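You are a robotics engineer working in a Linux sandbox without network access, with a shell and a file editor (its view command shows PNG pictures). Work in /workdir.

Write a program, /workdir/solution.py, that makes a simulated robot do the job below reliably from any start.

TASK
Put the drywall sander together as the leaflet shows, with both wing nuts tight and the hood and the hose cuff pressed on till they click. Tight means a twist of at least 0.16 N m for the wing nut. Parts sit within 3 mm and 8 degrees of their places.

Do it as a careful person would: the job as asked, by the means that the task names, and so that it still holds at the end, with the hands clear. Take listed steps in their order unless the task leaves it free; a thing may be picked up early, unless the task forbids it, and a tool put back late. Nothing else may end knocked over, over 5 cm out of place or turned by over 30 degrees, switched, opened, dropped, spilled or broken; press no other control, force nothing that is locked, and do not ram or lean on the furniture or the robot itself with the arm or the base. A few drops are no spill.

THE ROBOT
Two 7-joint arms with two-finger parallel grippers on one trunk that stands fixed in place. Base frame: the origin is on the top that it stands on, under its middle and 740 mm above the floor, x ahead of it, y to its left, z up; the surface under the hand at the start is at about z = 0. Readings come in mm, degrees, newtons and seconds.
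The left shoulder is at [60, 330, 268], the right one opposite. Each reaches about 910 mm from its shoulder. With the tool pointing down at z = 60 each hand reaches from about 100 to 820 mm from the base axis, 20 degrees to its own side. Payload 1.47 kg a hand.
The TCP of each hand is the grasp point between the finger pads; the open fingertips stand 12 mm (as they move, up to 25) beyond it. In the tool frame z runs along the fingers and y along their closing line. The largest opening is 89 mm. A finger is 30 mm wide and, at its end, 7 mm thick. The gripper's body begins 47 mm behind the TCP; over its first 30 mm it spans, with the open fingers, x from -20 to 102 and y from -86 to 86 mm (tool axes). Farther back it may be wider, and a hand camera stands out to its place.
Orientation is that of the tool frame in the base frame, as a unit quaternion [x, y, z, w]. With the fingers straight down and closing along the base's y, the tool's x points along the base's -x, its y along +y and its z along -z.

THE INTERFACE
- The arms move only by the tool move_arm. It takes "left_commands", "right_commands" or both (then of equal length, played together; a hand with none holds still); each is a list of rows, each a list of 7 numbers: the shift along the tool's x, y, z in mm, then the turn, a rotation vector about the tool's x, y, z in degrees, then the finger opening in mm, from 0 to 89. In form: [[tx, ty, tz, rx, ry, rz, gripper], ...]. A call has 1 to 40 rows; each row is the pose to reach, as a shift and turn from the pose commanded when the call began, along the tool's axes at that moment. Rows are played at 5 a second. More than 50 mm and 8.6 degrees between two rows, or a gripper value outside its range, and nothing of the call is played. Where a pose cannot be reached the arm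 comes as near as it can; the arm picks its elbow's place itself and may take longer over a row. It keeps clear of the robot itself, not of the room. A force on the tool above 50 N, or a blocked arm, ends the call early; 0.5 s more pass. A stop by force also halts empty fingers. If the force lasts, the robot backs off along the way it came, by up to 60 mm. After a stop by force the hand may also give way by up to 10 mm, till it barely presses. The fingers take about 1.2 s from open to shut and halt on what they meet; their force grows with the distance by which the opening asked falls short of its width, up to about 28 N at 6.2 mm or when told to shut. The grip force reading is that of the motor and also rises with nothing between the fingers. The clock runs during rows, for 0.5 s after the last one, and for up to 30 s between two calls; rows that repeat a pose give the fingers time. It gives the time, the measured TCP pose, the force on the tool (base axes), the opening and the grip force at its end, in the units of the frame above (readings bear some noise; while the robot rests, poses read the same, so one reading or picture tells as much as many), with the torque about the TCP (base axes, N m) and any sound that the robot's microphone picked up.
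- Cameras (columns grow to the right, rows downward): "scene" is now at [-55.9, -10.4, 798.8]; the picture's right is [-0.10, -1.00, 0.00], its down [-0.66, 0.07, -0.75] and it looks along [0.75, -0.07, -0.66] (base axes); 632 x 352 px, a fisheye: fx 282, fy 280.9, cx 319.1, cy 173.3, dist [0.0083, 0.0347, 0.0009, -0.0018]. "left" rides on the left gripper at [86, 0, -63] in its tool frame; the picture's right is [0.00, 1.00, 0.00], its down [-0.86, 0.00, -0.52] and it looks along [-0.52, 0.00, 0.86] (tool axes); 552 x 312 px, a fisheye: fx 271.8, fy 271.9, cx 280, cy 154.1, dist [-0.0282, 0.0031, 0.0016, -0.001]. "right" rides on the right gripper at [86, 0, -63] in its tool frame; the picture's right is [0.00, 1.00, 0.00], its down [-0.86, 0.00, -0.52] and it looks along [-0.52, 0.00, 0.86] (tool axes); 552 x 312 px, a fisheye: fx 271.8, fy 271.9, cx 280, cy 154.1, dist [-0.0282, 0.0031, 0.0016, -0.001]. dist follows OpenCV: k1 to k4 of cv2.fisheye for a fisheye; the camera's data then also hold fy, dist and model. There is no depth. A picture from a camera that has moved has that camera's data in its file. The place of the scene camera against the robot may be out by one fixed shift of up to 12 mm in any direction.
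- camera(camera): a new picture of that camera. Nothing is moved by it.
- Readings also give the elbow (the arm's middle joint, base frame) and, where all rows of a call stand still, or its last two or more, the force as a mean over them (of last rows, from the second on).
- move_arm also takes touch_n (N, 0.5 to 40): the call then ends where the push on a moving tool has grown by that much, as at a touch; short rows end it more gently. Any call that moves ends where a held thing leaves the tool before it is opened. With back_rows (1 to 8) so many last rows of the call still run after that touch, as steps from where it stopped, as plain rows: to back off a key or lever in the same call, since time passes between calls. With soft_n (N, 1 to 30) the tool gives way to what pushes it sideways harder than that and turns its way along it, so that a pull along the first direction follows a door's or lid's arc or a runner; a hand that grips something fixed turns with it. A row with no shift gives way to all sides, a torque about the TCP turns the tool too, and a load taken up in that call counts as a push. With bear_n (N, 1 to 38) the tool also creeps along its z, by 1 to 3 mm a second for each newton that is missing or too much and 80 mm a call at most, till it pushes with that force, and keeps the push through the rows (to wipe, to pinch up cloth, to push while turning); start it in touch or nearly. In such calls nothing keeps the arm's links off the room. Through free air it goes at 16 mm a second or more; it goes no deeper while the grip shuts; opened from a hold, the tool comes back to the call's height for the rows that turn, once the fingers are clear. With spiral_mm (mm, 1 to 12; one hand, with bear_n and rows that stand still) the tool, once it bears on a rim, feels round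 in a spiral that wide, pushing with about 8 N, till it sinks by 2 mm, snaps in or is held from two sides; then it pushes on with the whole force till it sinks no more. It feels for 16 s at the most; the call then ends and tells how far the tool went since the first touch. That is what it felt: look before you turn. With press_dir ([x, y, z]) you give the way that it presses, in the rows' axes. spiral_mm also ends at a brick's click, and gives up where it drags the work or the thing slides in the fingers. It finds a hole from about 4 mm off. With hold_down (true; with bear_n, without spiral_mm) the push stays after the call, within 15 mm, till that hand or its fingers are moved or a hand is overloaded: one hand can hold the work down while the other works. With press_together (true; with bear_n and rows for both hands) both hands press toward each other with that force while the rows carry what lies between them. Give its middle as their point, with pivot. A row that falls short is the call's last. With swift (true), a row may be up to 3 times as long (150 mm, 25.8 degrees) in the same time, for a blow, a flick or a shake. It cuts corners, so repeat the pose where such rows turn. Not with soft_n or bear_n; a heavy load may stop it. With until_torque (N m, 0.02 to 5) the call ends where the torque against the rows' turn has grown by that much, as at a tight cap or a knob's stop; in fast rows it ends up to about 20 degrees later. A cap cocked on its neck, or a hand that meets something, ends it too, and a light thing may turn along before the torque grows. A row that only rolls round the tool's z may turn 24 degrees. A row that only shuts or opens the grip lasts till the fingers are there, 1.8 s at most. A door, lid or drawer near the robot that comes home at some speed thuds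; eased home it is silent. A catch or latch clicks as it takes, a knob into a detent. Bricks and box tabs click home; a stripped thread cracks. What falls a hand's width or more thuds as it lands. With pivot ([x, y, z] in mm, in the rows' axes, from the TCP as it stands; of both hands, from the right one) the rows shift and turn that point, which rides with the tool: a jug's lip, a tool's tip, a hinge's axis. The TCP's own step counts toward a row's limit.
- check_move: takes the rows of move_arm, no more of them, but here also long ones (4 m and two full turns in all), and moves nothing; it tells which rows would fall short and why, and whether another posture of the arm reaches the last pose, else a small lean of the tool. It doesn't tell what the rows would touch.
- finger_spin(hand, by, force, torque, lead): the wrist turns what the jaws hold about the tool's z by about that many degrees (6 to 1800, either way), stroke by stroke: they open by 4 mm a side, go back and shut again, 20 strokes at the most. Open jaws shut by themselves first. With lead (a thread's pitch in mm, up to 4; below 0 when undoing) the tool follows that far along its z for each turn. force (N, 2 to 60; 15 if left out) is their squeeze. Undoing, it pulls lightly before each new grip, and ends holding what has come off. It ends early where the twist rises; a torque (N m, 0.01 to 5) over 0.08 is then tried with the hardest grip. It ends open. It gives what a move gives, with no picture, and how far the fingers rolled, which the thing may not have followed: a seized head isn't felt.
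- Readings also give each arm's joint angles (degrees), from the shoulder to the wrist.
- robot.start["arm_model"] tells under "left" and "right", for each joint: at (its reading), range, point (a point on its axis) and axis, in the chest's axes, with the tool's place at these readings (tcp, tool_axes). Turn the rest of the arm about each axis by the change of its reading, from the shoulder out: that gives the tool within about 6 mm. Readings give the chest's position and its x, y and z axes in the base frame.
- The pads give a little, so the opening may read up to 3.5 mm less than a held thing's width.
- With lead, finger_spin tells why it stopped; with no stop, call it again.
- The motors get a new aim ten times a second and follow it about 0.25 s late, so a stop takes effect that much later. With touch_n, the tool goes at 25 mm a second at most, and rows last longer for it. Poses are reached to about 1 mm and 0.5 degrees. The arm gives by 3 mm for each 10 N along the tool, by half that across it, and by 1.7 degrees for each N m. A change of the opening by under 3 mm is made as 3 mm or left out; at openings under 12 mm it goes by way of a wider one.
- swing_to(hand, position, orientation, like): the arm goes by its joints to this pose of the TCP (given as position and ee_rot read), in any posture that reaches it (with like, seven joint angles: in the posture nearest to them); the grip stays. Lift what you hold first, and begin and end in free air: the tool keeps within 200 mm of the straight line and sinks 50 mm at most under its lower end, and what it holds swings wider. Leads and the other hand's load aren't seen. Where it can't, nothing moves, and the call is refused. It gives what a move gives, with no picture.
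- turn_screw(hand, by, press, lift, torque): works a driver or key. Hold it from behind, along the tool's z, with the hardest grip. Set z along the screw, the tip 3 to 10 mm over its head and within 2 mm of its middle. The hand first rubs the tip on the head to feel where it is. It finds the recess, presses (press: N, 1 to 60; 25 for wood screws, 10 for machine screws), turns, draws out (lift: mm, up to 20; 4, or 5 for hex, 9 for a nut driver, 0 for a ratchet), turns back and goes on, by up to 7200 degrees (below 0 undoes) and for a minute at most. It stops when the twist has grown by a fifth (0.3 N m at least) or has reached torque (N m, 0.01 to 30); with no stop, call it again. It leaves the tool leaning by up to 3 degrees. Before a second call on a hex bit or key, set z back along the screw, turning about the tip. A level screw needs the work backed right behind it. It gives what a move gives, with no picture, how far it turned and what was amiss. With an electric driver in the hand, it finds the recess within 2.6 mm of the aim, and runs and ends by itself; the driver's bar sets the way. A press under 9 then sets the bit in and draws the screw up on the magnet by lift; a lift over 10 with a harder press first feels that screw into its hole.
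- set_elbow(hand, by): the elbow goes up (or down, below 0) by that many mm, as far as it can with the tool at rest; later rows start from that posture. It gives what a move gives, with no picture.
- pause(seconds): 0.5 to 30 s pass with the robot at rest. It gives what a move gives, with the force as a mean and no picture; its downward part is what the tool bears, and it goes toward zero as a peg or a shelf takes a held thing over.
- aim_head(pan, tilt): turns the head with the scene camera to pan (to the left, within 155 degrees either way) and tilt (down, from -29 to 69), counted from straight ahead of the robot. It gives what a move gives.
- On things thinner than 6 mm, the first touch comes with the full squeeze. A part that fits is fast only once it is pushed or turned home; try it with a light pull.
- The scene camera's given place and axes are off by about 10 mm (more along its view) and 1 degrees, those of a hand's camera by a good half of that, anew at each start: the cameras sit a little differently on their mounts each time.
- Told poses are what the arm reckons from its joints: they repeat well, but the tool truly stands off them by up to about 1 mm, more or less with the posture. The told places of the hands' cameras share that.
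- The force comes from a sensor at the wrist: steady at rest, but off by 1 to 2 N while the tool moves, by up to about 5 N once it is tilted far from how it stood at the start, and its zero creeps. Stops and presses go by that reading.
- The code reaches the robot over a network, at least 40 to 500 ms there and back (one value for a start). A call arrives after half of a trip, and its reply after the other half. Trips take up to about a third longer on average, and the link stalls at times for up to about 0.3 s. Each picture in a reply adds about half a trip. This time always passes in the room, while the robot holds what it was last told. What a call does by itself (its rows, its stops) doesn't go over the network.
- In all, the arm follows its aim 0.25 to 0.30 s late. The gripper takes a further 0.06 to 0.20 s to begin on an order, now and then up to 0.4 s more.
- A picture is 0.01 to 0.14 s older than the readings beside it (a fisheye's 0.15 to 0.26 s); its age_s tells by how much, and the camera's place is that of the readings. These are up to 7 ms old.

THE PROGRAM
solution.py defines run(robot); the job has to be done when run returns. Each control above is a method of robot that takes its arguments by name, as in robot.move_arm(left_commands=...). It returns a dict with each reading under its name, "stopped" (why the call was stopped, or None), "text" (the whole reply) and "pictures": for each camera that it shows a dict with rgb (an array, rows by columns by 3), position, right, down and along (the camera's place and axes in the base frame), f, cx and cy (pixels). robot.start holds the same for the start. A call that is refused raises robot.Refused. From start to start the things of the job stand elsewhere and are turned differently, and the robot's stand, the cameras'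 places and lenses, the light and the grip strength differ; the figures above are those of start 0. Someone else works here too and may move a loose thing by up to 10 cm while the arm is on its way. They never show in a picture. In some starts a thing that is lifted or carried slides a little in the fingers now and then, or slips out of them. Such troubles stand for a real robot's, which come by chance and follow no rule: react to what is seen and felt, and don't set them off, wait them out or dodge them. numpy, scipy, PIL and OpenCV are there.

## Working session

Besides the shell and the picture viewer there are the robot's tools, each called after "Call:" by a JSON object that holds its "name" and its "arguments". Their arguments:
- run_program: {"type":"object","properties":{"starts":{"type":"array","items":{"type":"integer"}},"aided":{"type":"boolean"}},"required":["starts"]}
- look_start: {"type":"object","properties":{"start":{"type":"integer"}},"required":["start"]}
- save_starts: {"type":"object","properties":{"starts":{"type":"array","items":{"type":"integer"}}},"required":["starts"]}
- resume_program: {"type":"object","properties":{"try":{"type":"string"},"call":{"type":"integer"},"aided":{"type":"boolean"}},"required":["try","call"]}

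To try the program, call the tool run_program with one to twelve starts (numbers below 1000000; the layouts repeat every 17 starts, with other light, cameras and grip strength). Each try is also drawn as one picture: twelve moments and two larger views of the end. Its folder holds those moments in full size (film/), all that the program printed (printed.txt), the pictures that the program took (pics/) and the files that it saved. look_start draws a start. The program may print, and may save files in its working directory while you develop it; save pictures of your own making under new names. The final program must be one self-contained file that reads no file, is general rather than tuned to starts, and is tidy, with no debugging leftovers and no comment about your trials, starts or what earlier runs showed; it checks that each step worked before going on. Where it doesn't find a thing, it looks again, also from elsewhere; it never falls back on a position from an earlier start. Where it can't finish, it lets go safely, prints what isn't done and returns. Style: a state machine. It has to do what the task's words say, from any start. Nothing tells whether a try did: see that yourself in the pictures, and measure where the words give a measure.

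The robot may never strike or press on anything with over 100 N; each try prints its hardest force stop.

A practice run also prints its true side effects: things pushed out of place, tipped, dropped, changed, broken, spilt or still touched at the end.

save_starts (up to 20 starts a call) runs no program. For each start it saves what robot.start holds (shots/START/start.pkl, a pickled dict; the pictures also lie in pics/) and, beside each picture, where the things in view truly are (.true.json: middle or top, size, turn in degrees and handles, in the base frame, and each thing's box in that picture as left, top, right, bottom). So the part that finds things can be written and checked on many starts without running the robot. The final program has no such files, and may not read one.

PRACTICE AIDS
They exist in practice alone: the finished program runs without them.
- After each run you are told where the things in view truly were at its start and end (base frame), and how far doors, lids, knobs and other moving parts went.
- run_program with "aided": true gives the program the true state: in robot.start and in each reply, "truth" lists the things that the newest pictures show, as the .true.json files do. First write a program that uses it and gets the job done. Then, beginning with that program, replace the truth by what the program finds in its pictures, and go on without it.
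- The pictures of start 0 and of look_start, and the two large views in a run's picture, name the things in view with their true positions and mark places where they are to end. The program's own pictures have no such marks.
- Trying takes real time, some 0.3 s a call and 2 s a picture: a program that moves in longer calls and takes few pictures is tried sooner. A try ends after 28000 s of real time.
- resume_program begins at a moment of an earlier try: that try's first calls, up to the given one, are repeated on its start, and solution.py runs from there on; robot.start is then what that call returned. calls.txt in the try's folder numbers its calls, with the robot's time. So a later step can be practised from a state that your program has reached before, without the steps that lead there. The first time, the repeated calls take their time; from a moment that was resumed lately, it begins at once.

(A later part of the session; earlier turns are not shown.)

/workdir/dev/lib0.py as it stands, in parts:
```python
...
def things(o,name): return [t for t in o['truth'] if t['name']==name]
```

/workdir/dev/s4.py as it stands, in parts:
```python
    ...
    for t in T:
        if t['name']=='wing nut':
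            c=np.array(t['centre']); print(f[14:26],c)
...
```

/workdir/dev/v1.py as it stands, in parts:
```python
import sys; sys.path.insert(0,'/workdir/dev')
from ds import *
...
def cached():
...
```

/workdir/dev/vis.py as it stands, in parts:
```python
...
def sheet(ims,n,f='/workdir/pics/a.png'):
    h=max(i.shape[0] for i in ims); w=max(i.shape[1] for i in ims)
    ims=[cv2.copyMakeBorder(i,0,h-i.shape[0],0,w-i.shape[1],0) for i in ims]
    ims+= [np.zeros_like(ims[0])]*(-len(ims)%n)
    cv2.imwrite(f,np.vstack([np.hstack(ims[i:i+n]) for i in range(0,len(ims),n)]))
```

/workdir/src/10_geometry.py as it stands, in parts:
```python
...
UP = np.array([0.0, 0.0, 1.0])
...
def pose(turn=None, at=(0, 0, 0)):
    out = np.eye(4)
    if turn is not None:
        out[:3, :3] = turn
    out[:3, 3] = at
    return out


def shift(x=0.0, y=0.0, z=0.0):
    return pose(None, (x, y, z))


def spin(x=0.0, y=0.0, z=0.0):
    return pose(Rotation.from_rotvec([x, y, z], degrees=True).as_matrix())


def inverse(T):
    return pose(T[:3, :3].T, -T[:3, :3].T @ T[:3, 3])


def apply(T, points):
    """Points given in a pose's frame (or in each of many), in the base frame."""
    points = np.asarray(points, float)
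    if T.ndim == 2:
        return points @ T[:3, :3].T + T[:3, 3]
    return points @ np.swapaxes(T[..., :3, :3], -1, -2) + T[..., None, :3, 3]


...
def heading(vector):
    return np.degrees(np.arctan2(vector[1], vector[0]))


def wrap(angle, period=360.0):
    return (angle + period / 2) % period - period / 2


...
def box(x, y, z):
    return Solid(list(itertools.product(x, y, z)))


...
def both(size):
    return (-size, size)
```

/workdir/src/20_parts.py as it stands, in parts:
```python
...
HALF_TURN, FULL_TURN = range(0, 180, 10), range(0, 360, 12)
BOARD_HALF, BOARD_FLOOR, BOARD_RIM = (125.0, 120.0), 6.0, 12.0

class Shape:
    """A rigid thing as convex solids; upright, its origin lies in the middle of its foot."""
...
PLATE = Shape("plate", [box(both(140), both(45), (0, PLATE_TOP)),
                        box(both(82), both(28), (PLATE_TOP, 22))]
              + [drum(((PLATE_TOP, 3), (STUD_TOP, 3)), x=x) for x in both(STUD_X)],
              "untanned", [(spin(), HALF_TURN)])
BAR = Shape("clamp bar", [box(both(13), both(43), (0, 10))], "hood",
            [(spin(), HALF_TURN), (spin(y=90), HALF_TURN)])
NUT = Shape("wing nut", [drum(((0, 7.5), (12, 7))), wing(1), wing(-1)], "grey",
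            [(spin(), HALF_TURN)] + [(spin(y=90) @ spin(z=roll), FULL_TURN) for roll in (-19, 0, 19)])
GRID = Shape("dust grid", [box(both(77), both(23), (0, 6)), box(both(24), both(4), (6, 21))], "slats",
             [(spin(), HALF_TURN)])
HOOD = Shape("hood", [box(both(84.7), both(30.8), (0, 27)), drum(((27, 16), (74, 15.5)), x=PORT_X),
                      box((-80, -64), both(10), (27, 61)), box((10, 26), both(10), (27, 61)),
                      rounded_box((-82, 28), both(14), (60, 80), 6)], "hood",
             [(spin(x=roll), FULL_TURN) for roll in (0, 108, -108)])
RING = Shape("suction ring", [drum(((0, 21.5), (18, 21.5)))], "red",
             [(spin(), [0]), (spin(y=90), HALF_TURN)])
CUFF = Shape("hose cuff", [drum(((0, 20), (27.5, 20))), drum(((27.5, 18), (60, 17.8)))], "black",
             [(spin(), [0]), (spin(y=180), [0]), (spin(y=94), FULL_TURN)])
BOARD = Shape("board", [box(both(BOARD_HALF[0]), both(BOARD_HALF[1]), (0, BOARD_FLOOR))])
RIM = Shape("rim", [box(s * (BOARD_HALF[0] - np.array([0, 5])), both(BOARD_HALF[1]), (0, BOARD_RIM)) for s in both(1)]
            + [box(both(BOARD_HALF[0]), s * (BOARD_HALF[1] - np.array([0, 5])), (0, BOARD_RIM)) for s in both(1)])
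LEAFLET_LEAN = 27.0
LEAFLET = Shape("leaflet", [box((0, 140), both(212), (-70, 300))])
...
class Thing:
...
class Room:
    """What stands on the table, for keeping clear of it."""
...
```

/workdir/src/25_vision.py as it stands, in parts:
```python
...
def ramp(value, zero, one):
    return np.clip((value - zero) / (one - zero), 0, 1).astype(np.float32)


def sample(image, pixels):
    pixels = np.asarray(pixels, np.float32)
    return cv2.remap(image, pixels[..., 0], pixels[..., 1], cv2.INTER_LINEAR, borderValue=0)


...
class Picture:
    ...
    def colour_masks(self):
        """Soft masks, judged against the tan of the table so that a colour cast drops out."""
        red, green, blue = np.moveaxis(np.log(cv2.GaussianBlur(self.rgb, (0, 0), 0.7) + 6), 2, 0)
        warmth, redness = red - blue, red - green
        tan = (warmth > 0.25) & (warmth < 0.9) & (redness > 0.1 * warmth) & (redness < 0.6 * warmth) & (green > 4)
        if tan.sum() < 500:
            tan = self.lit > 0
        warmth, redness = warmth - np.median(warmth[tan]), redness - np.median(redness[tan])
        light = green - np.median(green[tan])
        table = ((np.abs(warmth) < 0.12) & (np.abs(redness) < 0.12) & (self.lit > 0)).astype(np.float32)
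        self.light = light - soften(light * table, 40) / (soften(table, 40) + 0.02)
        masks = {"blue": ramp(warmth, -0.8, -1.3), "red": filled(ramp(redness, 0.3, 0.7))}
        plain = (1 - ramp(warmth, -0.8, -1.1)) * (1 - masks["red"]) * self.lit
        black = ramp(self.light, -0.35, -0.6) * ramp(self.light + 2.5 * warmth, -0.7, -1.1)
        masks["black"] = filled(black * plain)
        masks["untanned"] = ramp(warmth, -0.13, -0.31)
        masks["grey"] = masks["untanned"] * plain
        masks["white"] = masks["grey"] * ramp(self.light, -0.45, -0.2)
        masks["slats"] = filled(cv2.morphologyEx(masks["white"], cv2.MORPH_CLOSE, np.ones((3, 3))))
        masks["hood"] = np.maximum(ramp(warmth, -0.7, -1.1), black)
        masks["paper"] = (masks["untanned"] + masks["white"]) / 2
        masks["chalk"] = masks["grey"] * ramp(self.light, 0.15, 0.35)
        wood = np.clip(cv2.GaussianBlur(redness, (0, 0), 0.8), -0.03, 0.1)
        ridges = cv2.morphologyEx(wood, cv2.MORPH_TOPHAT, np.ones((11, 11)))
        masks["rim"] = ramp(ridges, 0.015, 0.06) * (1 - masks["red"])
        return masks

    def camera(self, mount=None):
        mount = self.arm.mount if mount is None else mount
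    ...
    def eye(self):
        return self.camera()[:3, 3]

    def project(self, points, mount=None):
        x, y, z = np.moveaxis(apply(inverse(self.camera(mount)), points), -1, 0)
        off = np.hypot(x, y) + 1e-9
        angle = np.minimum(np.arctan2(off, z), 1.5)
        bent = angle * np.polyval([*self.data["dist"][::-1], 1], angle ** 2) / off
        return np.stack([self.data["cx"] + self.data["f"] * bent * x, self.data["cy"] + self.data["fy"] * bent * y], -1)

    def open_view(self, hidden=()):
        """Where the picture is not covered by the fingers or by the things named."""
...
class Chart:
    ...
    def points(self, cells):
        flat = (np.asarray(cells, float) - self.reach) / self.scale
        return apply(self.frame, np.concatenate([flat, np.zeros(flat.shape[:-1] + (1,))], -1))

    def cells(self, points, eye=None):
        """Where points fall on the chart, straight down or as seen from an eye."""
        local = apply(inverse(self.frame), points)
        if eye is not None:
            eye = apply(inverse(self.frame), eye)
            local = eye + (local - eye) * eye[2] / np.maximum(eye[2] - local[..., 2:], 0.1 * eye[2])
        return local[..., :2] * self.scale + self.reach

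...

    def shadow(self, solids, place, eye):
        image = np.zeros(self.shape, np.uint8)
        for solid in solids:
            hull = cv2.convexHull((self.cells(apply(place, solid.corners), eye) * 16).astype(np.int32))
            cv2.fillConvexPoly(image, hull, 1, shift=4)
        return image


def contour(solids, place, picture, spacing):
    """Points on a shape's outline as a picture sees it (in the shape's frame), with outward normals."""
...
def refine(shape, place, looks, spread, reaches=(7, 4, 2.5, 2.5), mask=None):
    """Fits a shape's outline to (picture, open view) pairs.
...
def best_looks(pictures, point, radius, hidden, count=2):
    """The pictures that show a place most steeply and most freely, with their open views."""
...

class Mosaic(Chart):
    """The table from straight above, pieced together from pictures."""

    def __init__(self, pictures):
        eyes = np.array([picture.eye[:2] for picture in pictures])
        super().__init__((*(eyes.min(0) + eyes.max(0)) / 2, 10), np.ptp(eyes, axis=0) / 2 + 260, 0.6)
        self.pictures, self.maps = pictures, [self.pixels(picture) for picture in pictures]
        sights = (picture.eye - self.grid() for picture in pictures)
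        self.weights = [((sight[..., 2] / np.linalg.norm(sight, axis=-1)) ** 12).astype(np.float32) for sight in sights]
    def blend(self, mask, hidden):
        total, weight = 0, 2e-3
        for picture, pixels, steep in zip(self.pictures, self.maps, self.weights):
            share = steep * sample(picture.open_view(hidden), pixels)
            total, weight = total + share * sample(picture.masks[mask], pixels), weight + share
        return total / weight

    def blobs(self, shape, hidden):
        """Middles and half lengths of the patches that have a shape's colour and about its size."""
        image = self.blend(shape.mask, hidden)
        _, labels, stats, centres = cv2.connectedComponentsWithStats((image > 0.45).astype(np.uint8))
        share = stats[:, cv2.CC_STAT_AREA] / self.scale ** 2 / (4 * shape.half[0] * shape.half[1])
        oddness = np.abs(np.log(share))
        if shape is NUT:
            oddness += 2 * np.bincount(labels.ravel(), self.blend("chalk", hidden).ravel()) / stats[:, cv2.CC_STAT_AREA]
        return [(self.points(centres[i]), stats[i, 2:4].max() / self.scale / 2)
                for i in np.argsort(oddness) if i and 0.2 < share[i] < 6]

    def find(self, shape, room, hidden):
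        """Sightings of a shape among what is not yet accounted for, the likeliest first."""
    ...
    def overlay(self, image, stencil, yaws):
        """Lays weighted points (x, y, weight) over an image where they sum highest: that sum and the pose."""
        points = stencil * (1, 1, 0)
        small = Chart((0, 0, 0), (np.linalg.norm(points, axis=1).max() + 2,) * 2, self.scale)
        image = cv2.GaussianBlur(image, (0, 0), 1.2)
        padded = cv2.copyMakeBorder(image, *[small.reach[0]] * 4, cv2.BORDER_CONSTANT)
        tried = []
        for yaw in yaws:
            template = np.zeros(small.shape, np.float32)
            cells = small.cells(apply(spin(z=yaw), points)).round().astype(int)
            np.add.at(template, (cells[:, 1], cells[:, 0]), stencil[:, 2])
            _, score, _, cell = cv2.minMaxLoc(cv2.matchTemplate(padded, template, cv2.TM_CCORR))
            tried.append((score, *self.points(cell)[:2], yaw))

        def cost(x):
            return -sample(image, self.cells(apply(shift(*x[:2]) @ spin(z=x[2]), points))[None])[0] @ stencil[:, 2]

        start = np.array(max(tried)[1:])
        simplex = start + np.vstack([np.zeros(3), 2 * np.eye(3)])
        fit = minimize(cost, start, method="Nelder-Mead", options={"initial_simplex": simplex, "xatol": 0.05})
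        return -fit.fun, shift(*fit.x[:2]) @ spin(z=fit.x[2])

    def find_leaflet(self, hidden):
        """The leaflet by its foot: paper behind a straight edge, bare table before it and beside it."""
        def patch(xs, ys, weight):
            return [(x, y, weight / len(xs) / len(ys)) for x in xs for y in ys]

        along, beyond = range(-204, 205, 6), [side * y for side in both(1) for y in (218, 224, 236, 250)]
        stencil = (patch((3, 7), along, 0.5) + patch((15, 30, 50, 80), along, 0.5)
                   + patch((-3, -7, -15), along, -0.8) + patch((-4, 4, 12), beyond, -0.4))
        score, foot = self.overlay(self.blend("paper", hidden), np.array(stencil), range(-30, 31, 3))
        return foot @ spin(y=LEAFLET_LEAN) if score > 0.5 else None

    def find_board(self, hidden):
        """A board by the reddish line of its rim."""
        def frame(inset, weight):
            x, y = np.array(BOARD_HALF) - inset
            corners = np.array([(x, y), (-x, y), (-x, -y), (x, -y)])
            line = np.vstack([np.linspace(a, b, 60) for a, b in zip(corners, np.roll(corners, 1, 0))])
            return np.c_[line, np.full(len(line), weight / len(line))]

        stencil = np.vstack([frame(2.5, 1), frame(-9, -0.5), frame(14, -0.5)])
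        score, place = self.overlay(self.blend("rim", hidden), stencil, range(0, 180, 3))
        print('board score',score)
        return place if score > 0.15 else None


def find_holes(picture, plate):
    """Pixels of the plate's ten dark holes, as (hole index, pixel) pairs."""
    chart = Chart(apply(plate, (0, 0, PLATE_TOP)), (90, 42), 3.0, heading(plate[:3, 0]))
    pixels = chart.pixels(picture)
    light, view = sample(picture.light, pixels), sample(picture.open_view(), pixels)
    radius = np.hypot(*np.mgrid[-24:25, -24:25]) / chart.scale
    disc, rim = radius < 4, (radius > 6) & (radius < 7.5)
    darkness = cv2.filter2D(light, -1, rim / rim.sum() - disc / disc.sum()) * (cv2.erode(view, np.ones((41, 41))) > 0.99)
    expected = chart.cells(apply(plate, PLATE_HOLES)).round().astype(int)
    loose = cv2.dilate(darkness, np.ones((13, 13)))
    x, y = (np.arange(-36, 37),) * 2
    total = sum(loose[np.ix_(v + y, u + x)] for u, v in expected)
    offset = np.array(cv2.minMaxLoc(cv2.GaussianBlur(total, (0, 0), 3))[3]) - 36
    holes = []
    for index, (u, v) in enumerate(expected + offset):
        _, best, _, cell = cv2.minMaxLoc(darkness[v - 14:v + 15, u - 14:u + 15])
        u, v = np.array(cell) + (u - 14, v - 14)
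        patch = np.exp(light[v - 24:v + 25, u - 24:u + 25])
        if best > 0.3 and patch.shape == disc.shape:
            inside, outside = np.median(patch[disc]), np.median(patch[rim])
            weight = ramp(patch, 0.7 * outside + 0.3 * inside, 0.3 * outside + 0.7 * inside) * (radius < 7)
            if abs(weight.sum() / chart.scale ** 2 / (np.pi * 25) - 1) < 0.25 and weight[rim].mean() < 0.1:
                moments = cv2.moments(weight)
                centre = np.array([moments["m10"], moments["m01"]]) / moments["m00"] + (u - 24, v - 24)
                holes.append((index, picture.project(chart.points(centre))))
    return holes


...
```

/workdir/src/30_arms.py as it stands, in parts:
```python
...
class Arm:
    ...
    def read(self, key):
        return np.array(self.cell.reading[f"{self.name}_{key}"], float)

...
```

View /workdir/pics/a.png

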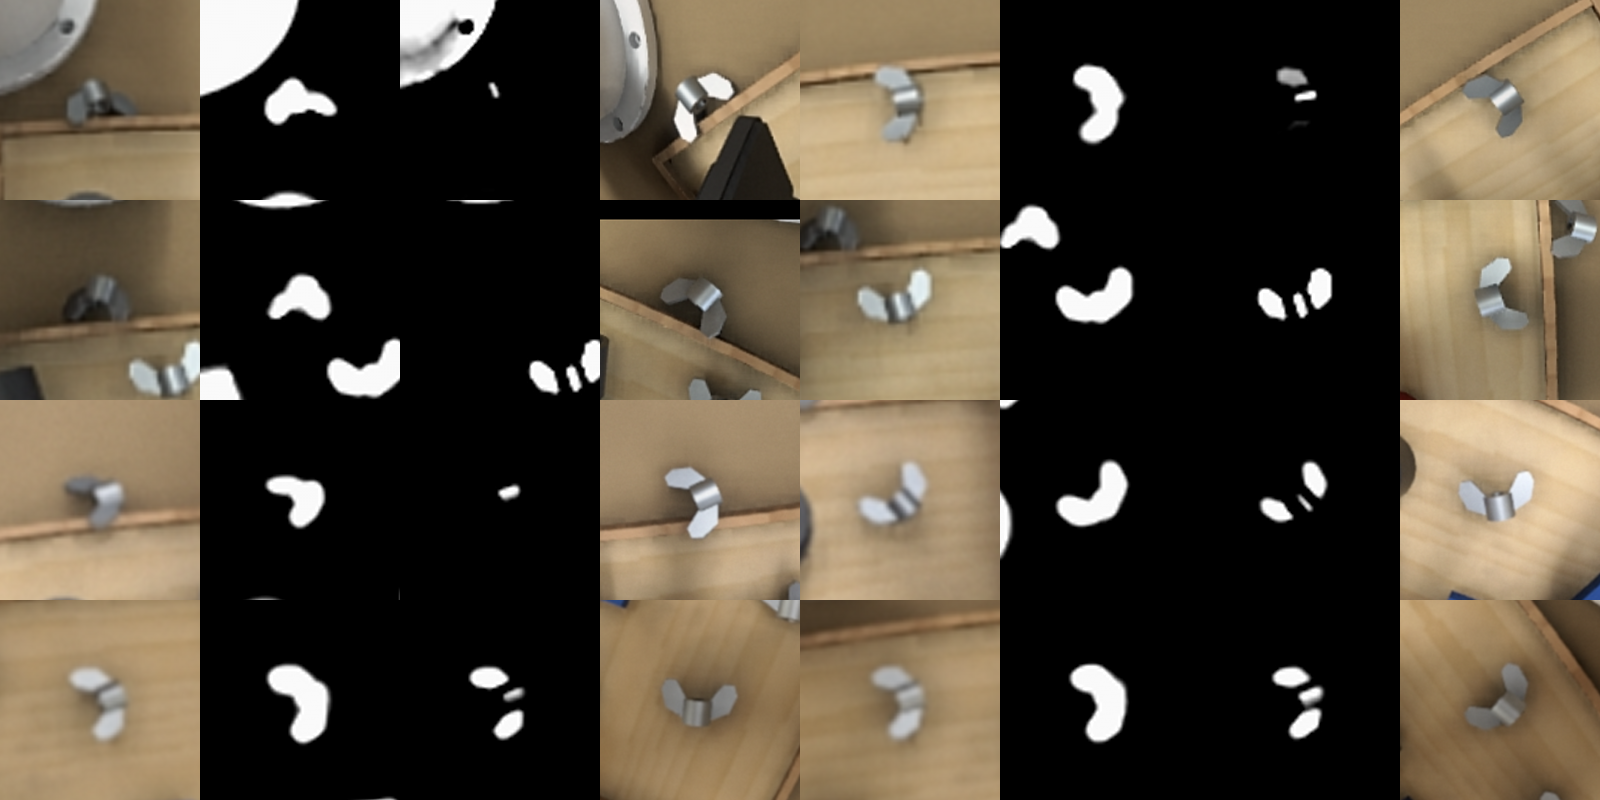

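```bash
cd /workdir && export OMP_NUM_THREADS=1; cat > dev/s5.py <<'E'
import sys; sys.path.insert(0,'/workdir/dev')
from v1 import *
for f,P,T,arms,plate in cached():
    print('==',f[14:26])
    room=Room([(60,330,0),(60,-330,0)]); pp=[p for p in P if p.tag=='survey']; M=Mosaic(pp)
    for p in pp:
        r,g,b=np.moveaxis(np.log(cv2.GaussianBlur(p.rgb,(0,0),.7)+6),2,0); w=r-b
        tan=(w>.25)&(w<.9)&(r-g>.1*w)&(r-g<.6*w)&(g>4)
        p.masks['w']=w-np.median(w[tan]); p.masks['l']=p.light
    for t in T:
        if 'leaflet' in t['name']: room.things.append(Thing(LEAFLET,shift(*t['centre'][:2])@spin(z=t['yaw']+90)@shift(-98)@spin(y=27)))
    for shape in (PLATE,HOOD,CUFF,BAR,BAR,RING,GRID):
        F=M.find(shape,room,room.things)
        if F: room.things.append(Thing(shape,F[0].place))
    im=M.blend('grey',room.things); W=M.blend('w',room.things); Lt=M.blend('l',room.things)
    n,lab,st,ce=cv2.connectedComponentsWithStats((im>.45).astype(np.uint8))
    for i in range(1,n):
        a=st[i,4]/.36
        if 110<a<3000:
            c=M.points(ce[i]); m=lab==i; isn=any(t['name']=='wing nut' and np.linalg.norm(t['centre'][:2]-c[:2])<15 for t in T)
            hull=cv2.convexHull(np.argwhere(m).astype(np.int32)); hm=np.zeros(m.shape[::-1],np.uint8); cv2.fillConvexPoly(hm,hull,1)
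            print('  NUT' if isn else '     ',c[:2].round(),'area',round(a),'w %.2f'%np.percentile(W[m],25),'l %.2f'%np.percentile(Lt[m],60),'sol %.2f'%(m.sum()/hm.sum()))
E
timeout 500 python3 dev/s5.py
```

```text
== 008_start0/d
      [ 538. -709.] area 164 w -0.17 l 0.15 sol 0.82
      [  83. -708.] area 150 w -0.24 l 0.21 sol 0.95
      [ 516. -689.] area 292 w -0.19 l 0.17 sol 0.77
      [  46. -703.] area 131 w -0.23 l 0.19 sol 0.96
      [ 272. -693.] area 142 w -0.23 l 0.18 sol 0.94
      [  25. -684.] area 275 w -0.24 l 0.20 sol 0.87
      [ 539. -682.] area 131 w -0.19 l 0.09 sol 0.96
      [  54. -662.] area 144 w -0.22 l 0.20 sol 0.83
      [ 299. -663.] area 161 w -0.24 l 0.29 sol 0.88
      [ 241. -649.] area 144 w -0.23 l 0.26 sol 0.85
      [ 193. -350.] area 189 w -0.31 l 0.39 sol 0.96
      [ 539. -321.] area 122 w -0.31 l 0.48 sol 0.96
  NUT [ 215. -247.] area 631 w -0.47 l 0.42 sol 0.77
  NUT [ 269. -167.] area 589 w -0.48 l 0.17 sol 0.79
      [ 430. -155.] area 125 w -0.49 l 0.13 sol 0.58
      [ 35. 122.] area 133 w -0.31 l 0.43 sol 1.00
== 008_start16/
      [ 333. -739.] area 169 w -0.23 l 0.15 sol 0.79
      [ 513. -683.] area 1253 w -0.17 l 0.06 sol 0.48
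      [ 473. -675.] area 158 w -0.19 l 0.08 sol 0.89
      [ 184. -555.] area 119 w -0.23 l 0.31 sol 0.80
      [ 216. -544.] area 114 w -0.23 l 0.32 sol 0.89
      [ 421. -521.] area 211 w -0.22 l 0.03 sol 0.59
      [  47. -479.] area 128 w -0.21 l 0.21 sol 0.72
      [ 444. -321.] area 161 w -0.31 l 0.47 sol 0.95
  NUT [ 133. -268.] area 497 w -0.43 l -0.17 sol 0.84
  NUT [ 158. -144.] area 647 w -0.45 l 0.06 sol 0.79
      [167. 107.] area 128 w -0.37 l 0.05 sol 0.61
== 009_start12/
      [ 324. -737.] area 303 w -0.26 l 0.21 sol 0.83
      [ 340. -691.] area 272 w -0.23 l 0.18 sol 0.74
      [ 533. -701.] area 111 w -0.16 l -0.32 sol 0.83
      [ 512. -663.] area 122 w -0.20 l -0.60 sol 0.90
      [ 194. -454.] area 203 w -0.34 l 0.49 sol 0.90
  NUT [ 313. -318.] area 594 w -0.46 l 0.08 sol 0.82
  NUT [ 284. -259.] area 561 w -0.45 l -0.04 sol 0.77
      [278.  13.] area 542 w -0.37 l -0.01 sol 0.63
      [321.  92.] area 469 w -0.32 l 0.12 sol 0.60
      [407. 113.] area 150 w -0.32 l 0.44 sol 0.96
      [424. 316.] area 128 w -0.46 l -0.03 sol 0.72
== 009_start2/d
      [ 516. -683.] area 931 w -0.19 l -0.29 sol 0.47
      [ 491. -702.] area 183 w -0.18 l 0.05 sol 0.89
      [ 324. -682.] area 244 w -0.23 l 0.13 sol 0.66
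      [ 538. -658.] area 244 w -0.19 l 0.09 sol 0.89
      [ 445. -550.] area 214 w -0.22 l -0.22 sol 0.67
      [ 514. -551.] area 150 w -0.23 l -0.56 sol 0.77
      [  22. -449.] area 817 w -0.38 l 0.45 sol 0.92
      [ 144. -404.] area 203 w -0.32 l 0.47 sol 0.91
      [ 490. -375.] area 167 w -0.30 l 0.43 sol 0.91
  NUT [ 177. -319.] area 492 w -0.42 l -0.19 sol 0.84
  NUT [ 215. -284.] area 644 w -0.46 l 0.29 sol 0.80
      [ 270. -133.] area 186 w -0.32 l 0.30 sol 0.94
      [282.  76.] area 467 w -0.32 l -0.02 sol 0.61
      [260. 162.] area 383 w -0.26 l 0.07 sol 0.58
      [533. 590.] area 189 w -0.34 l 0.38 sol 0.89
== 009_start3/d
      [ 294. -734.] area 192 w -0.24 l 0.18 sol 0.85
      [ 335. -731.] area 431 w -0.23 l 0.17 sol 0.73
      [ 377. -735.] area 231 w -0.24 l 0.16 sol 0.93
      [ 507. -682.] area 972 w -0.18 l 0.04 sol 0.55
      [ 531. -691.] area 367 w -0.18 l 0.03 sol 0.66
      [ 297. -697.] area 978 w -0.24 l 0.20 sol 0.67
      [ 477. -663.] area 231 w -0.21 l 0.10 sol 0.86
      [ 321. -613.] area 153 w -0.23 l 0.27 sol 0.86
      [ 365. -582.] area 211 w -0.23 l 0.23 sol 0.84
      [  79. -470.] area 114 w -0.22 l 0.42 sol 0.91
      [ 443. -271.] area 172 w -0.34 l 0.51 sol 0.90
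  NUT [ 123. -210.] area 514 w -0.46 l 0.02 sol 0.84
  NUT [ 195. -118.] area 631 w -0.45 l 0.14 sol 0.81
      [486. 680.] area 119 w -0.21 l 0.25 sol 0.98
== 009_start7/d
      [ 423. -723.] area 408 w -0.33 l -0.60 sol 0.77
      [ 301. -717.] area 161 w -0.23 l -0.04 sol 0.91
      [ 524. -683.] area 961 w -0.17 l -0.01 sol 0.94
      [  95. -551.] area 214 w -0.34 l 0.39 sol 0.95
      [ 441. -523.] area 158 w -0.32 l 0.49 sol 0.89
  NUT [ 129. -469.] area 456 w -0.43 l -0.07 sol 0.83
  NUT [ 192. -423.] area 625 w -0.45 l 0.21 sol 0.80
      [ 177. -109.] area 142 w -0.32 l 0.10 sol 0.70
      [309.  11.] area 144 w -0.34 l 0.44 sol 0.98
      [489. 440.] area 164 w -0.34 l 0.41 sol 0.94
== 009_start8/d
      [ 291. -718.] area 442 w -0.23 l 0.18 sol 0.63
      [ 367. -709.] area 1503 w -0.23 l 0.05 sol 0.94
      [ 410. -704.] area 2419 w -0.19 l 0.01 sol 0.91
      [ 354. -665.] area 675 w -0.23 l 0.17 sol 0.64
      [ 376. -594.] area 914 w -0.23 l 0.12 sol 0.63
      [  96. -400.] area 200 w -0.30 l 0.27 sol 0.91
      [ 442. -372.] area 181 w -0.31 l 0.47 sol 0.96
  NUT [ 186. -281.] area 686 w -0.46 l 0.20 sol 0.83
  NUT [ 202. -212.] area 717 w -0.48 l 0.19 sol 0.82
      [ 289. -193.] area 156 w -0.41 l 0.01 sol 0.66
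      [250.  41.] area 697 w -0.39 l -0.02 sol 0.65
      [239. 134.] area 914 w -0.35 l 0.13 sol 0.31
      [324. 353.] area 158 w -0.43 l -1.08 sol 0.55
      [485. 589.] area 144 w -0.32 l 0.37 sol 0.95
```

```bash
cd /workdir && python3 - <<'E'
s=open('src/25_vision.py').read()
s=s.replace('''        masks["chalk"] = masks["grey"] * ramp(self.light, 0.15, 0.35)
''','''        masks["steel"] = masks["grey"] * ramp(warmth, -0.31, -0.41)
''')
s=s.replace('''        image = self.blend(shape.mask, hidden)
        _, labels, stats, centres = cv2.connectedComponentsWithStats((image > 0.45).astype(np.uint8))
        share = stats[:, cv2.CC_STAT_AREA] / self.scale ** 2 / (4 * shape.half[0] * shape.half[1])
        oddness = np.abs(np.log(share))
        if shape is NUT:
            oddness += 2 * np.bincount(labels.ravel(), self.blend("chalk", hidden).ravel()) / stats[:, cv2.CC_STAT_AREA]
        return [(self.points(centres[i]), stats[i, 2:4].max() / self.scale / 2)
                for i in np.argsort(oddness) if i and 0.2 < share[i] < 6]
''','''        patches = (self.blend("steel" if shape in (NUT, PLATE) else shape.mask, hidden) > 0.45).astype(np.uint8)
        for thing in hidden:
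            patches[cv2.dilate(self.shadow(thing.shape.solids, thing.place), np.ones((5, 5))) > 0] = 0
        _, _, stats, centres = cv2.connectedComponentsWithStats(patches)
        share = stats[:, cv2.CC_STAT_AREA] / self.scale ** 2 / (4 * shape.half[0] * shape.half[1])
        return [(self.points(centres[i]), stats[i, 2:4].max() / self.scale / 2)
                for i in np.argsort(np.abs(np.log(share))) if i and 0.2 < share[i] < 6]
''')
s=s.replace("def shadow(self, solids, place, eye):","def shadow(self, solids, place, eye=None):")
s=s.replace("        print('board score',score)\n","")
open('src/25_vision.py','w').write(s)
E
export OMP_NUM_THREADS=1; cat > dev/s6.py <<'E'
import sys; sys.path.insert(0,'/workdir/dev')
from v1 import *
ims=[]
for f,P,T,arms,plate in cached():
    print('==',f[14:26]); pp=[p for p in P if p.tag=='survey']
    for t in T:
        if 'board' in t['name']:
            pl=shift(*t['centre'][:2])@spin(z=t['yaw']); out=[]
            for hx,hy in ((125,120),):
                sh=Shape('b',[box(both(hx),both(hy),(0,12))],'rim')
                for sel in (pp,[p for p in P if p.tag=='wing nut'][:2],[p for p in P if p.tag=='wing nut'][2:]):
                    if sel is not pp and 'hood' in t['name']: continue
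                    looks=best_looks(sel,pl[:3,3],150,[],3)
                    r=refine(sh,shift(2,-2)@pl,looks,[4,4,.2,.1,.1,1],reaches=(4,2.5,2.5)); out.append(f'{r.place[:2,3]-pl[:2,3]} {wrap(heading(r.place[:3,0])-t["yaw"]):.1f} m{r.match:.2f}')
            print(t['name'],t['size'],' | '.join(out))
            if 'parts' in t['name'] and len(ims)<6:
                q=[p for p in P if p.tag=='wing nut'][0]; im=cv2.resize(q.rgb[...,::-1].astype(np.uint8),None,fx=1.5,fy=1.5); m=cv2.resize(np.repeat((q.masks['rim']*255).astype(np.uint8)[...,None],3,2),None,fx=1.5,fy=1.5)
                for u in (q.project(apply(pl,contour(sh.solids,pl,q,6)[0]))+.5)*1.5-.5: cv2.circle(im,(int(u[0]),int(u[1])),0,(255,0,0)); cv2.circle(m,(int(u[0]),int(u[1])),1,(0,0,255))
                ims+=[im,m]
sheet(ims,2)
E
timeout 500 python3 dev/s6.py
```

```text
== 008_start0/d
sander hood board [250.0, 240.0, 12.0] [-0.43 -0.8 ] 0.4 m0.45
sander parts board [250.0, 240.0, 12.0] [-0.64  0.88] 0.1 m0.35 | [-0.95  0.73] -0.1 m0.25 | [-0.45 -5.08] 0.1 m0.30
== 008_start16/
sander hood board [250.0, 240.0, 12.0] [ 1.33 -0.22] -0.1 m0.56
sander parts board [250.0, 240.0, 12.0] [ 1.78 -0.13] 0.1 m0.45 | [ 0.22 -1.15] 0.3 m0.45 | [ 0.73 -0.37] 0.3 m0.52
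== 009_start12/
sander parts board [250.0, 240.0, 12.0] [ 1.3  -0.58] -0.3 m0.35 | [ 0.48 -6.37] -0.3 m0.25 | [ 1.18 -0.32] -0.3 m0.31
sander hood board [250.0, 240.0, 12.0] [0.42 0.88] 0.1 m0.28
== 009_start2/d
sander hood board [250.0, 240.0, 12.0] [-0.67 -0.06] 0.4 m0.32
sander parts board [250.0, 240.0, 12.0] [ 0.15 -3.33] -0.1 m0.44 | [ 0.72 -1.37] -0.1 m0.52 | [ 0.85 -2.75] -0.1 m0.24
== 009_start3/d
sander hood board [250.0, 240.0, 12.0] [ 0.03 -1.56] 0.1 m0.52
sander parts board [250.0, 240.0, 12.0] [ 0.5  -0.31] -0.1 m0.33 | [-0.57 -5.08] 0.1 m0.25 | [ 0.88 -5.32] -0.4 m0.42
== 009_start7/d
sander hood board [250.0, 240.0, 12.0] [ 1.91 -1.17] -0.1 m0.35
sander parts board [250.0, 240.0, 12.0] [-0.79 -2.07] -0.3 m0.54 | [-0.75 -2.45] -0.5 m0.49 | [-0.43 -1.96] 0.2 m0.32
== 009_start8/d
sander parts board [250.0, 240.0, 12.0] [-0.02 -0.33] 0.1 m0.30 | [ 0.87 -5.03] -0.1 m0.41 | [0.14 1.03] 0.2 m0.29
sander hood board [250.0, 240.0, 12.0] [-0.98  0.12] 0.4 m0.34
```

View /workdir/pics/a.png

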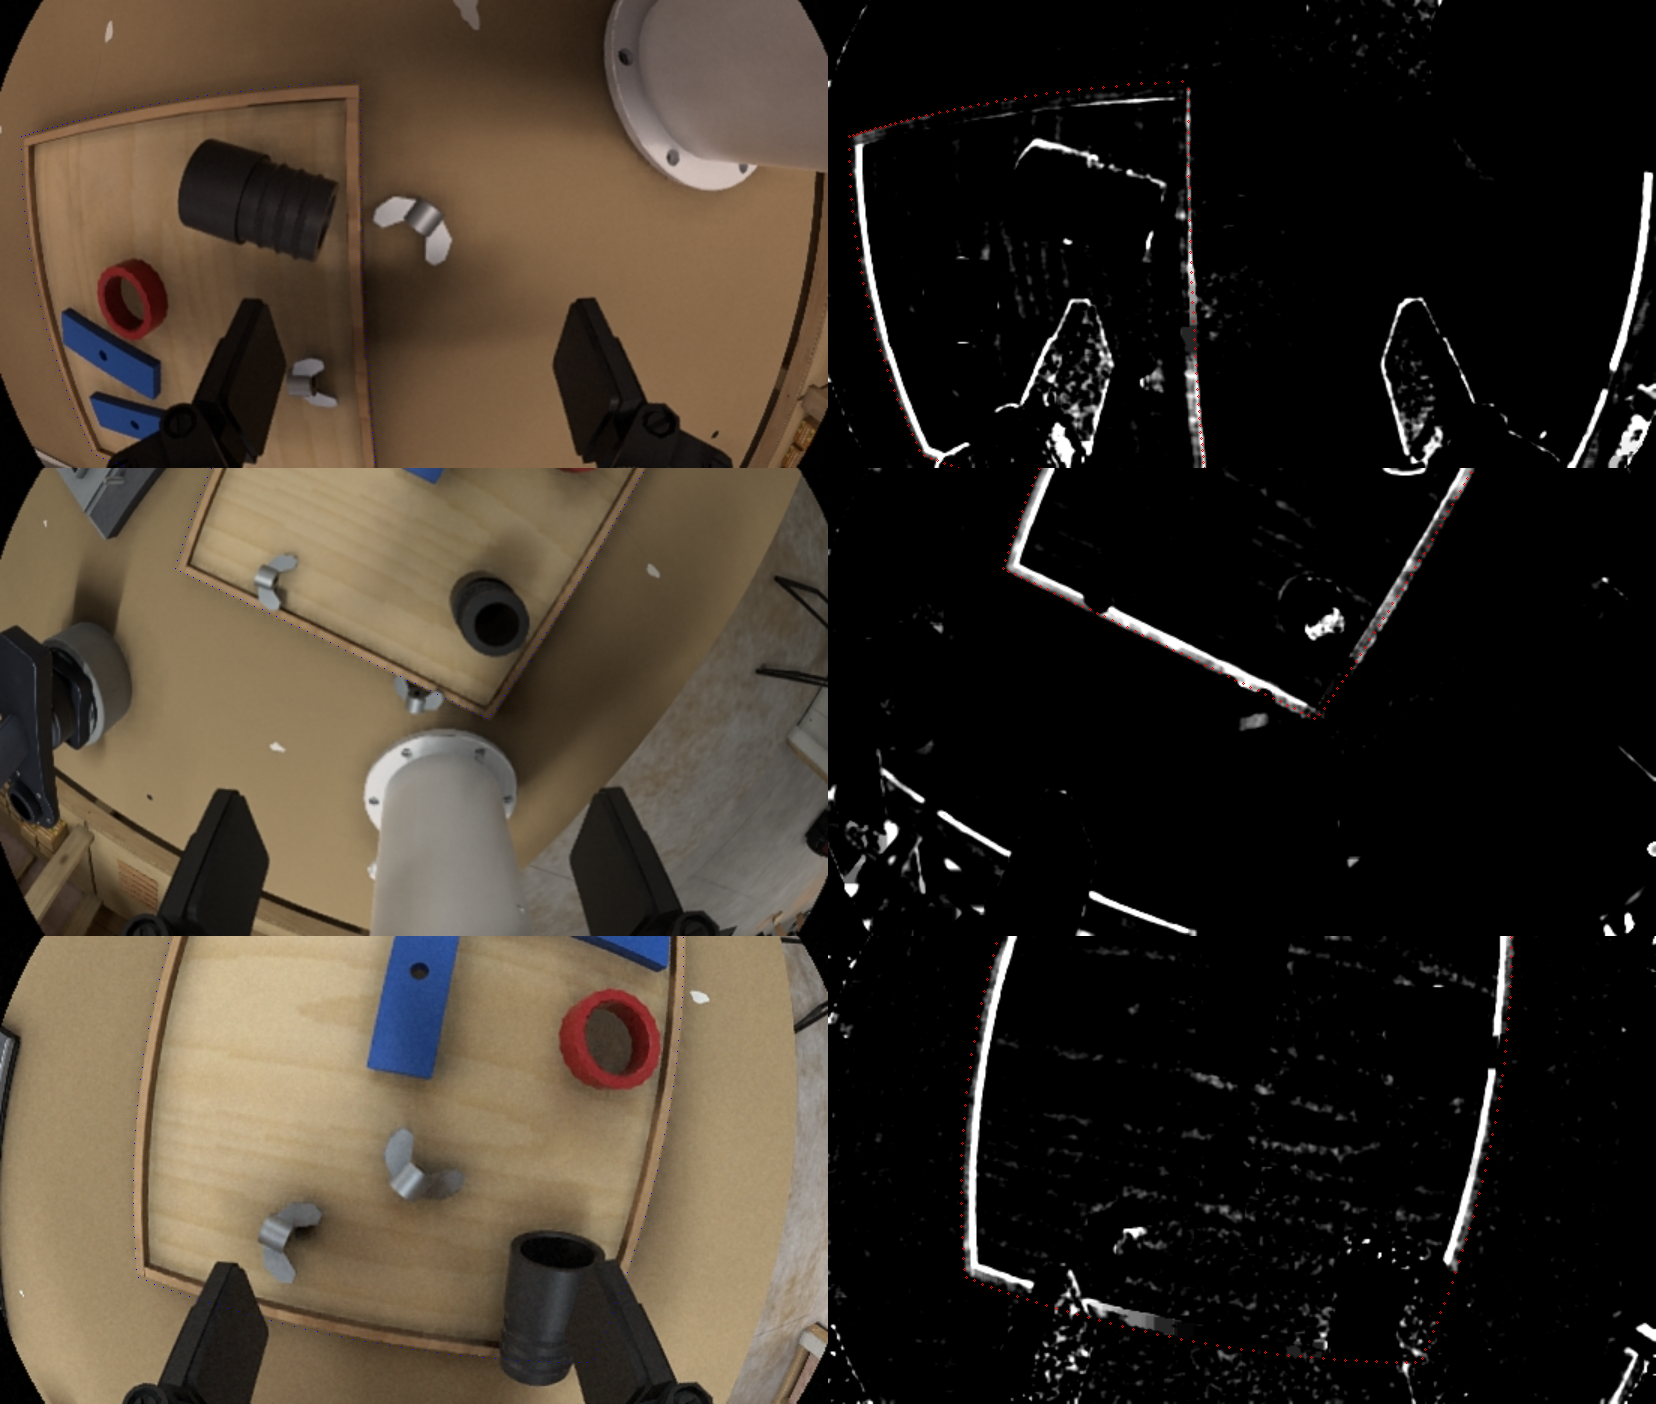

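```bash
cd /workdir && python3 - <<'E'
s=open('src/25_vision.py').read()
s=s.replace('''        masks["rim"] = ramp(ridges, 0.015, 0.06) * (1 - masks["red"])
''','''        masks["rim"] = ramp(ridges, 0.015, 0.06) * (1 - masks["red"])
        grooves = cv2.morphologyEx(self.light, cv2.MORPH_BLACKHAT, np.ones((9, 9)))
        masks["rim face"] = cv2.GaussianBlur(ramp(grooves, 0, 0.8) * masks["rim"], (0, 0), 1.2)
''')
s=s.replace('''class Mosaic(Chart):''','''def rim_line(inset, count):
    """Points round a board, so far in from its edge."""
    x, y = np.array(BOARD_HALF) - inset
    corners = np.array([(x, y, 0), (-x, y, 0), (-x, -y, 0), (x, -y, 0)])
    return np.vstack([np.linspace(a, b, count + 2)[1:-1] for a, b in zip(corners, np.roll(corners, -1, 0))])


def climb(score, place):
    """The level pose near a given one that scores highest, and its score."""
    def posed(x):
        return shift(*x[:2]) @ place @ spin(z=x[2] / 2)

    simplex = np.vstack([np.zeros(3), 2 * np.eye(3)])
    fit = minimize(lambda x: -score(posed(x)), np.zeros(3), method="Nelder-Mead",
                   options={"initial_simplex": simplex, "xatol": 0.05})
    return posed(fit.x), -fit.fun


def refine_board(place, pictures):
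    """A board's pose from the dark upright faces of its rim."""
    outward = np.repeat([(0, 1, 0), (-1, 0, 0), (0, -1, 0), (1, 0, 0)], 30, 0)
    points = np.vstack([rim_line(0, 30), rim_line(RIM_WIDTH, 30)]) + (BOARD_FLOOR + BOARD_RIM) / 2 * UP
    facing = []
    for picture in pictures:
        sight = apply(inverse(place), picture.eye) - points
        front = np.sum(sight * np.vstack([outward, -outward]), 1) / np.linalg.norm(sight, axis=1)
        facing.append(ramp(front, 0.05, 0.3) * sample(picture.open_view(), picture.project(apply(place, points))[None])[0])

    def score(trial):
        return sum(sample(picture.masks["rim face"], picture.project(apply(trial, points))[None])[0] @ weights
                   for picture, weights in zip(pictures, facing)) - 0.02 * np.sum((trial - place)[:2, 3] ** 2)

    return climb(score, place)[0]


class Mosaic(Chart):''')
i=s.index("            tried.append((score, *self.points(cell)[:2], yaw))"); j=s.index("    def find_leaflet")
s=s[:i]+'''            tried.append((score, shift(*self.points(cell)[:2]) @ spin(z=yaw)))
        return climb(lambda place: sample(image, self.cells(apply(place, points))[None])[0] @ stencil[:, 2],
                     max(tried, key=lambda item: item[0])[1])

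'''+s[j:]
s=s.replace("where they sum highest: that sum and the pose.","where they sum highest: the pose and that sum.")
s=s.replace("score, foot = self.overlay","foot, score = self.overlay")
i=s.index("        def frame(inset, weight):"); j=s.index("def find_holes")
s=s[:i]+'''        stencil = np.vstack([rim_line(inset, 60) + weight / 240 * UP for inset, weight in ((3, 1), (-9, -0.5), (15, -0.5))])
        place, score = self.overlay(self.blend("rim", hidden), stencil, range(0, 180, 3))
        if score < 0.15:
            return None
        return refine_board(place, [picture for picture, _ in best_looks(self.pictures, place[:3, 3], 150, (), 4)])


'''+s[j:]
open('src/25_vision.py','w').write(s)
p=open('src/20_parts.py').read()
p=p.replace("BOARD_HALF, BOARD_FLOOR, BOARD_RIM = (125.0, 120.0), 6.0, 12.0","BOARD_HALF, BOARD_FLOOR, BOARD_RIM, RIM_WIDTH = (125.0, 120.0), 6.0, 12.0, 5.0")
p=p.replace('''RIM = Shape("rim", [box(s * (BOARD_HALF[0] - np.array([0, 5])), both(BOARD_HALF[1]), (0, BOARD_RIM)) for s in both(1)]
            + [box(both(BOARD_HALF[0]), s * (BOARD_HALF[1] - np.array([0, 5])), (0, BOARD_RIM)) for s in both(1)])''','''RIM = Shape("rim", [box((x, x - np.sign(x) * RIM_WIDTH), both(BOARD_HALF[1]), (0, BOARD_RIM)) for x in both(BOARD_HALF[0])]
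            + [box(both(BOARD_HALF[0]), (y, y - np.sign(y) * RIM_WIDTH), (0, BOARD_RIM)) for y in both(BOARD_HALF[1])])''')
open('src/20_parts.py','w').write(p)
E
export OMP_NUM_THREADS=1; cat > dev/s6.py <<'E'
import sys; sys.path.insert(0,'/workdir/dev')
from v1 import *
for f,P,T,arms,plate in cached():
    pp=[p for p in P if p.tag=='survey']
    for t in T:
        if 'board' in t['name']:
            pl=shift(*t['centre'][:2])@spin(z=t['yaw']); out=[]
            for sel in (pp,[p for p in P if p.tag=='wing nut'][:2],[p for p in P if p.tag=='wing nut'][2:]):
                if sel is not pp and 'hood' in t['name']: continue
                r=refine_board(shift(2,-2)@pl,[p for p,_ in best_looks(sel,pl[:3,3],150,[],4)]); out.append(f'{r[:2,3]-pl[:2,3]} {wrap(heading(r[:3,0])-t["yaw"]):.1f}')
            print(f[14:26],t['name'][7:],' | '.join(out))
E
timeout 500 python3 dev/s6.py;  timeout 500 python3 dev/s3.py | grep -v "bar\|ring\|cuff" | sed 's/np.float64//g'
```

```text
008_start0/d hood board [-0.66 -1.47] 0.6
008_start0/d parts board [-1.    1.66] -0.0 | [-2.55  0.62] -0.6 | [-3.08  1.43] -0.1
008_start16/ hood board [ 1.29 -1.64] 0.3
008_start16/ parts board [ 2.17 -1.37] 0.4 | [ 0.13 -0.81] 0.6 | [-1.01 -0.96] 0.8
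009_start12/ parts board [ 0.94 -0.03] -0.6 | [ 2.97 -0.88] 0.1 | [ 1.96 -1.27] -0.4
009_start12/ hood board [ 1.41 -1.26] -0.4
009_start2/d hood board [-0.35 -1.69] 0.5
009_start2/d parts board [-0.03 -2.91] -0.1 | [-0.07 -1.72] -0.5 | [-0.73 -2.53] 0.2
009_start3/d hood board [ 0.05 -2.44] 0.2
009_start3/d parts board [ 0.87 -0.8 ] -0.1 | [-1.45 -0.28] -0.2 | [ 0.74 -0.1 ] -0.5
009_start7/d hood board [ 2.32 -1.41] -0.3
009_start7/d parts board [-0.27 -0.72] -0.3 | [-1.64 -2.49] -0.9 | [-2.17 -1.88] -0.8
009_start8/d parts board [-0.14  0.79] 0.0 | [-1.66 -0.39] -0.1 | [-1.25  1.14] -0.2
009_start8/d hood board [-0.88 -0.8 ] 0.5
== 008_start0/d
leaflet [330.29 195.74] 20.366724404168423 true [512.06 198.65] 2.0 0.6
board [-1.06  0.69] 0.2 0.6
board [-0.73 -1.43] 0.6 0.6
  plate        [-76. 258.   6.] tilt 0 0 [(0.5)] 0.2
  hood         [-1. -1. -0.] tilt 0 0 [(0.47)] 2.5
dust grid NOT FOUND
  wing nut     [-1.  0. -0.] tilt 96 90 [(0.85), (0.6)] 1.3
  wing nut     [-0.  1.  1.] tilt 91 90 [(0.96), (0.6)] 1.3
== 008_start16/
leaflet [407.28  74.23] 2.609607360658927 true [409.13  72.98] 3.0 0.6
board [ 1.32 -1.64] 0.3 0.6
board [ 2.21 -1.38] 0.4 0.6
  plate        [ 1. -0. -0.] tilt 0 0 [(0.69), (0.28)] 0.5
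  hood         [ 1. -0. -0.] tilt 0 0 [(0.96)] 0.5
  dust grid    [-0.  1. -0.] tilt 0 0 [(0.96)] 0.2
  wing nut     [1. 0. 0.] tilt 93 90 [(0.89)] 0.6
  wing nut     [ 1. -1. -1.] tilt 68 80 [(0.73)] 0.7
== 009_start12/
leaflet [524.37 -36.33] -0.6047277423987936 true [527. -36.] 0.0 0.9
board [0.76 0.01] -0.7 0.6
board [ 1.11 -1.21] -0.3 0.6
  plate        [ 1. -0.  0.] tilt 0 0 [(0.8)] 0.1
  hood         [-0. -0. -1.] tilt 108 108 [(0.75)] 0.9
  dust grid    [ 0. -0. -0.] tilt 0 0 [(0.87)] 0.2
  wing nut     [-0. -1.  1.] tilt 93 90 [(0.91)] 0.5
  wing nut     [ 1. -1.  1.] tilt 93 90 [(0.94)] 0.7
== 009_start2/d
leaflet [482.2   28.89] 0.49455159928065484 true [486.01  28.32] 1.0 0.5
board [-0.12 -3.05] -0.1 0.6
board [-0.52 -1.66] 0.5 0.6
  plate        [-0.  2.  0.] tilt 0 0 [(0.6)] 0.2
  hood         [ 0.  1. -0.] tilt 0 0 [(0.91)] 0.5
  dust grid    [-0.  1. -0.] tilt 0 0 [(0.94)] 0.2
  wing nut     [-0. -1. -0.] tilt 89 90 [(0.93), (0.35)] 1.5
  wing nut     [-0. -2. -0.] tilt 93 83 [(0.85), (0.35)] 1.5
== 009_start3/d
leaflet [416.66 105.69] 5.292438637730882 true [419.37 105.63] 5.0 0.6
board [-0.02 -2.41] 0.2 0.8
board [ 0.83 -0.8 ] -0.1 0.8
  plate        [-1. -1.  0.] tilt 0 0 [(0.9)] 0.1
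  hood         [-1. -1. -1.] tilt 108 108 [(0.74)] 0.8
  dust grid    [-1. -1. -0.] tilt 0 0 [(0.88)] 0.2
  wing nut     [ 1.  0. -0.] tilt 89 90 [(0.93)] 0.6
  wing nut     [ 1. -0. -0.] tilt 87 85 [(0.79)] 0.6
== 009_start7/d
leaflet [417.36 -99.35] 1.0881071286445518 true [419.01 -97.68] 1.0 0.6
board [-0.35 -0.77] -0.3 0.7
board [ 2.41 -1.41] -0.3 0.7
  plate        [ 1. -2.  0.] tilt 0 0 [(0.89)] 0.1
  hood         [ 1. -1. -0.] tilt 0 0 [(0.95)] 0.5
  dust grid    [ 1. -1. -0.] tilt 0 0 [(0.99)] 0.2
  wing nut     [-1. -1. -0.] tilt 90 90 [(0.95)] 0.5
  wing nut     [-2. -2. -1.] tilt 85 82 [(0.69)] 0.6
== 009_start8/d
leaflet [415.9   49.48] -0.6750601986944957 true [419.01  49.68] -1.0 0.6
board [-0.25  0.96] 0.0 0.6
board [-0.92 -0.8 ] 0.5 0.6
  plate        [-2.  1. -0.] tilt 0 0 [(0.68)] 0.3
  hood         [-1.  1. -1.] tilt 108 108 [(0.71)] 0.8
  dust grid    [-2. -0. -0.] tilt 0 0 [(0.98)] 0.2
  wing nut     [-1.  2. -1.] tilt 93 90 [(0.98)] 0.7
  wing nut     [-1.  1. -0.] tilt 83 90 [(0.93)] 0.7
```

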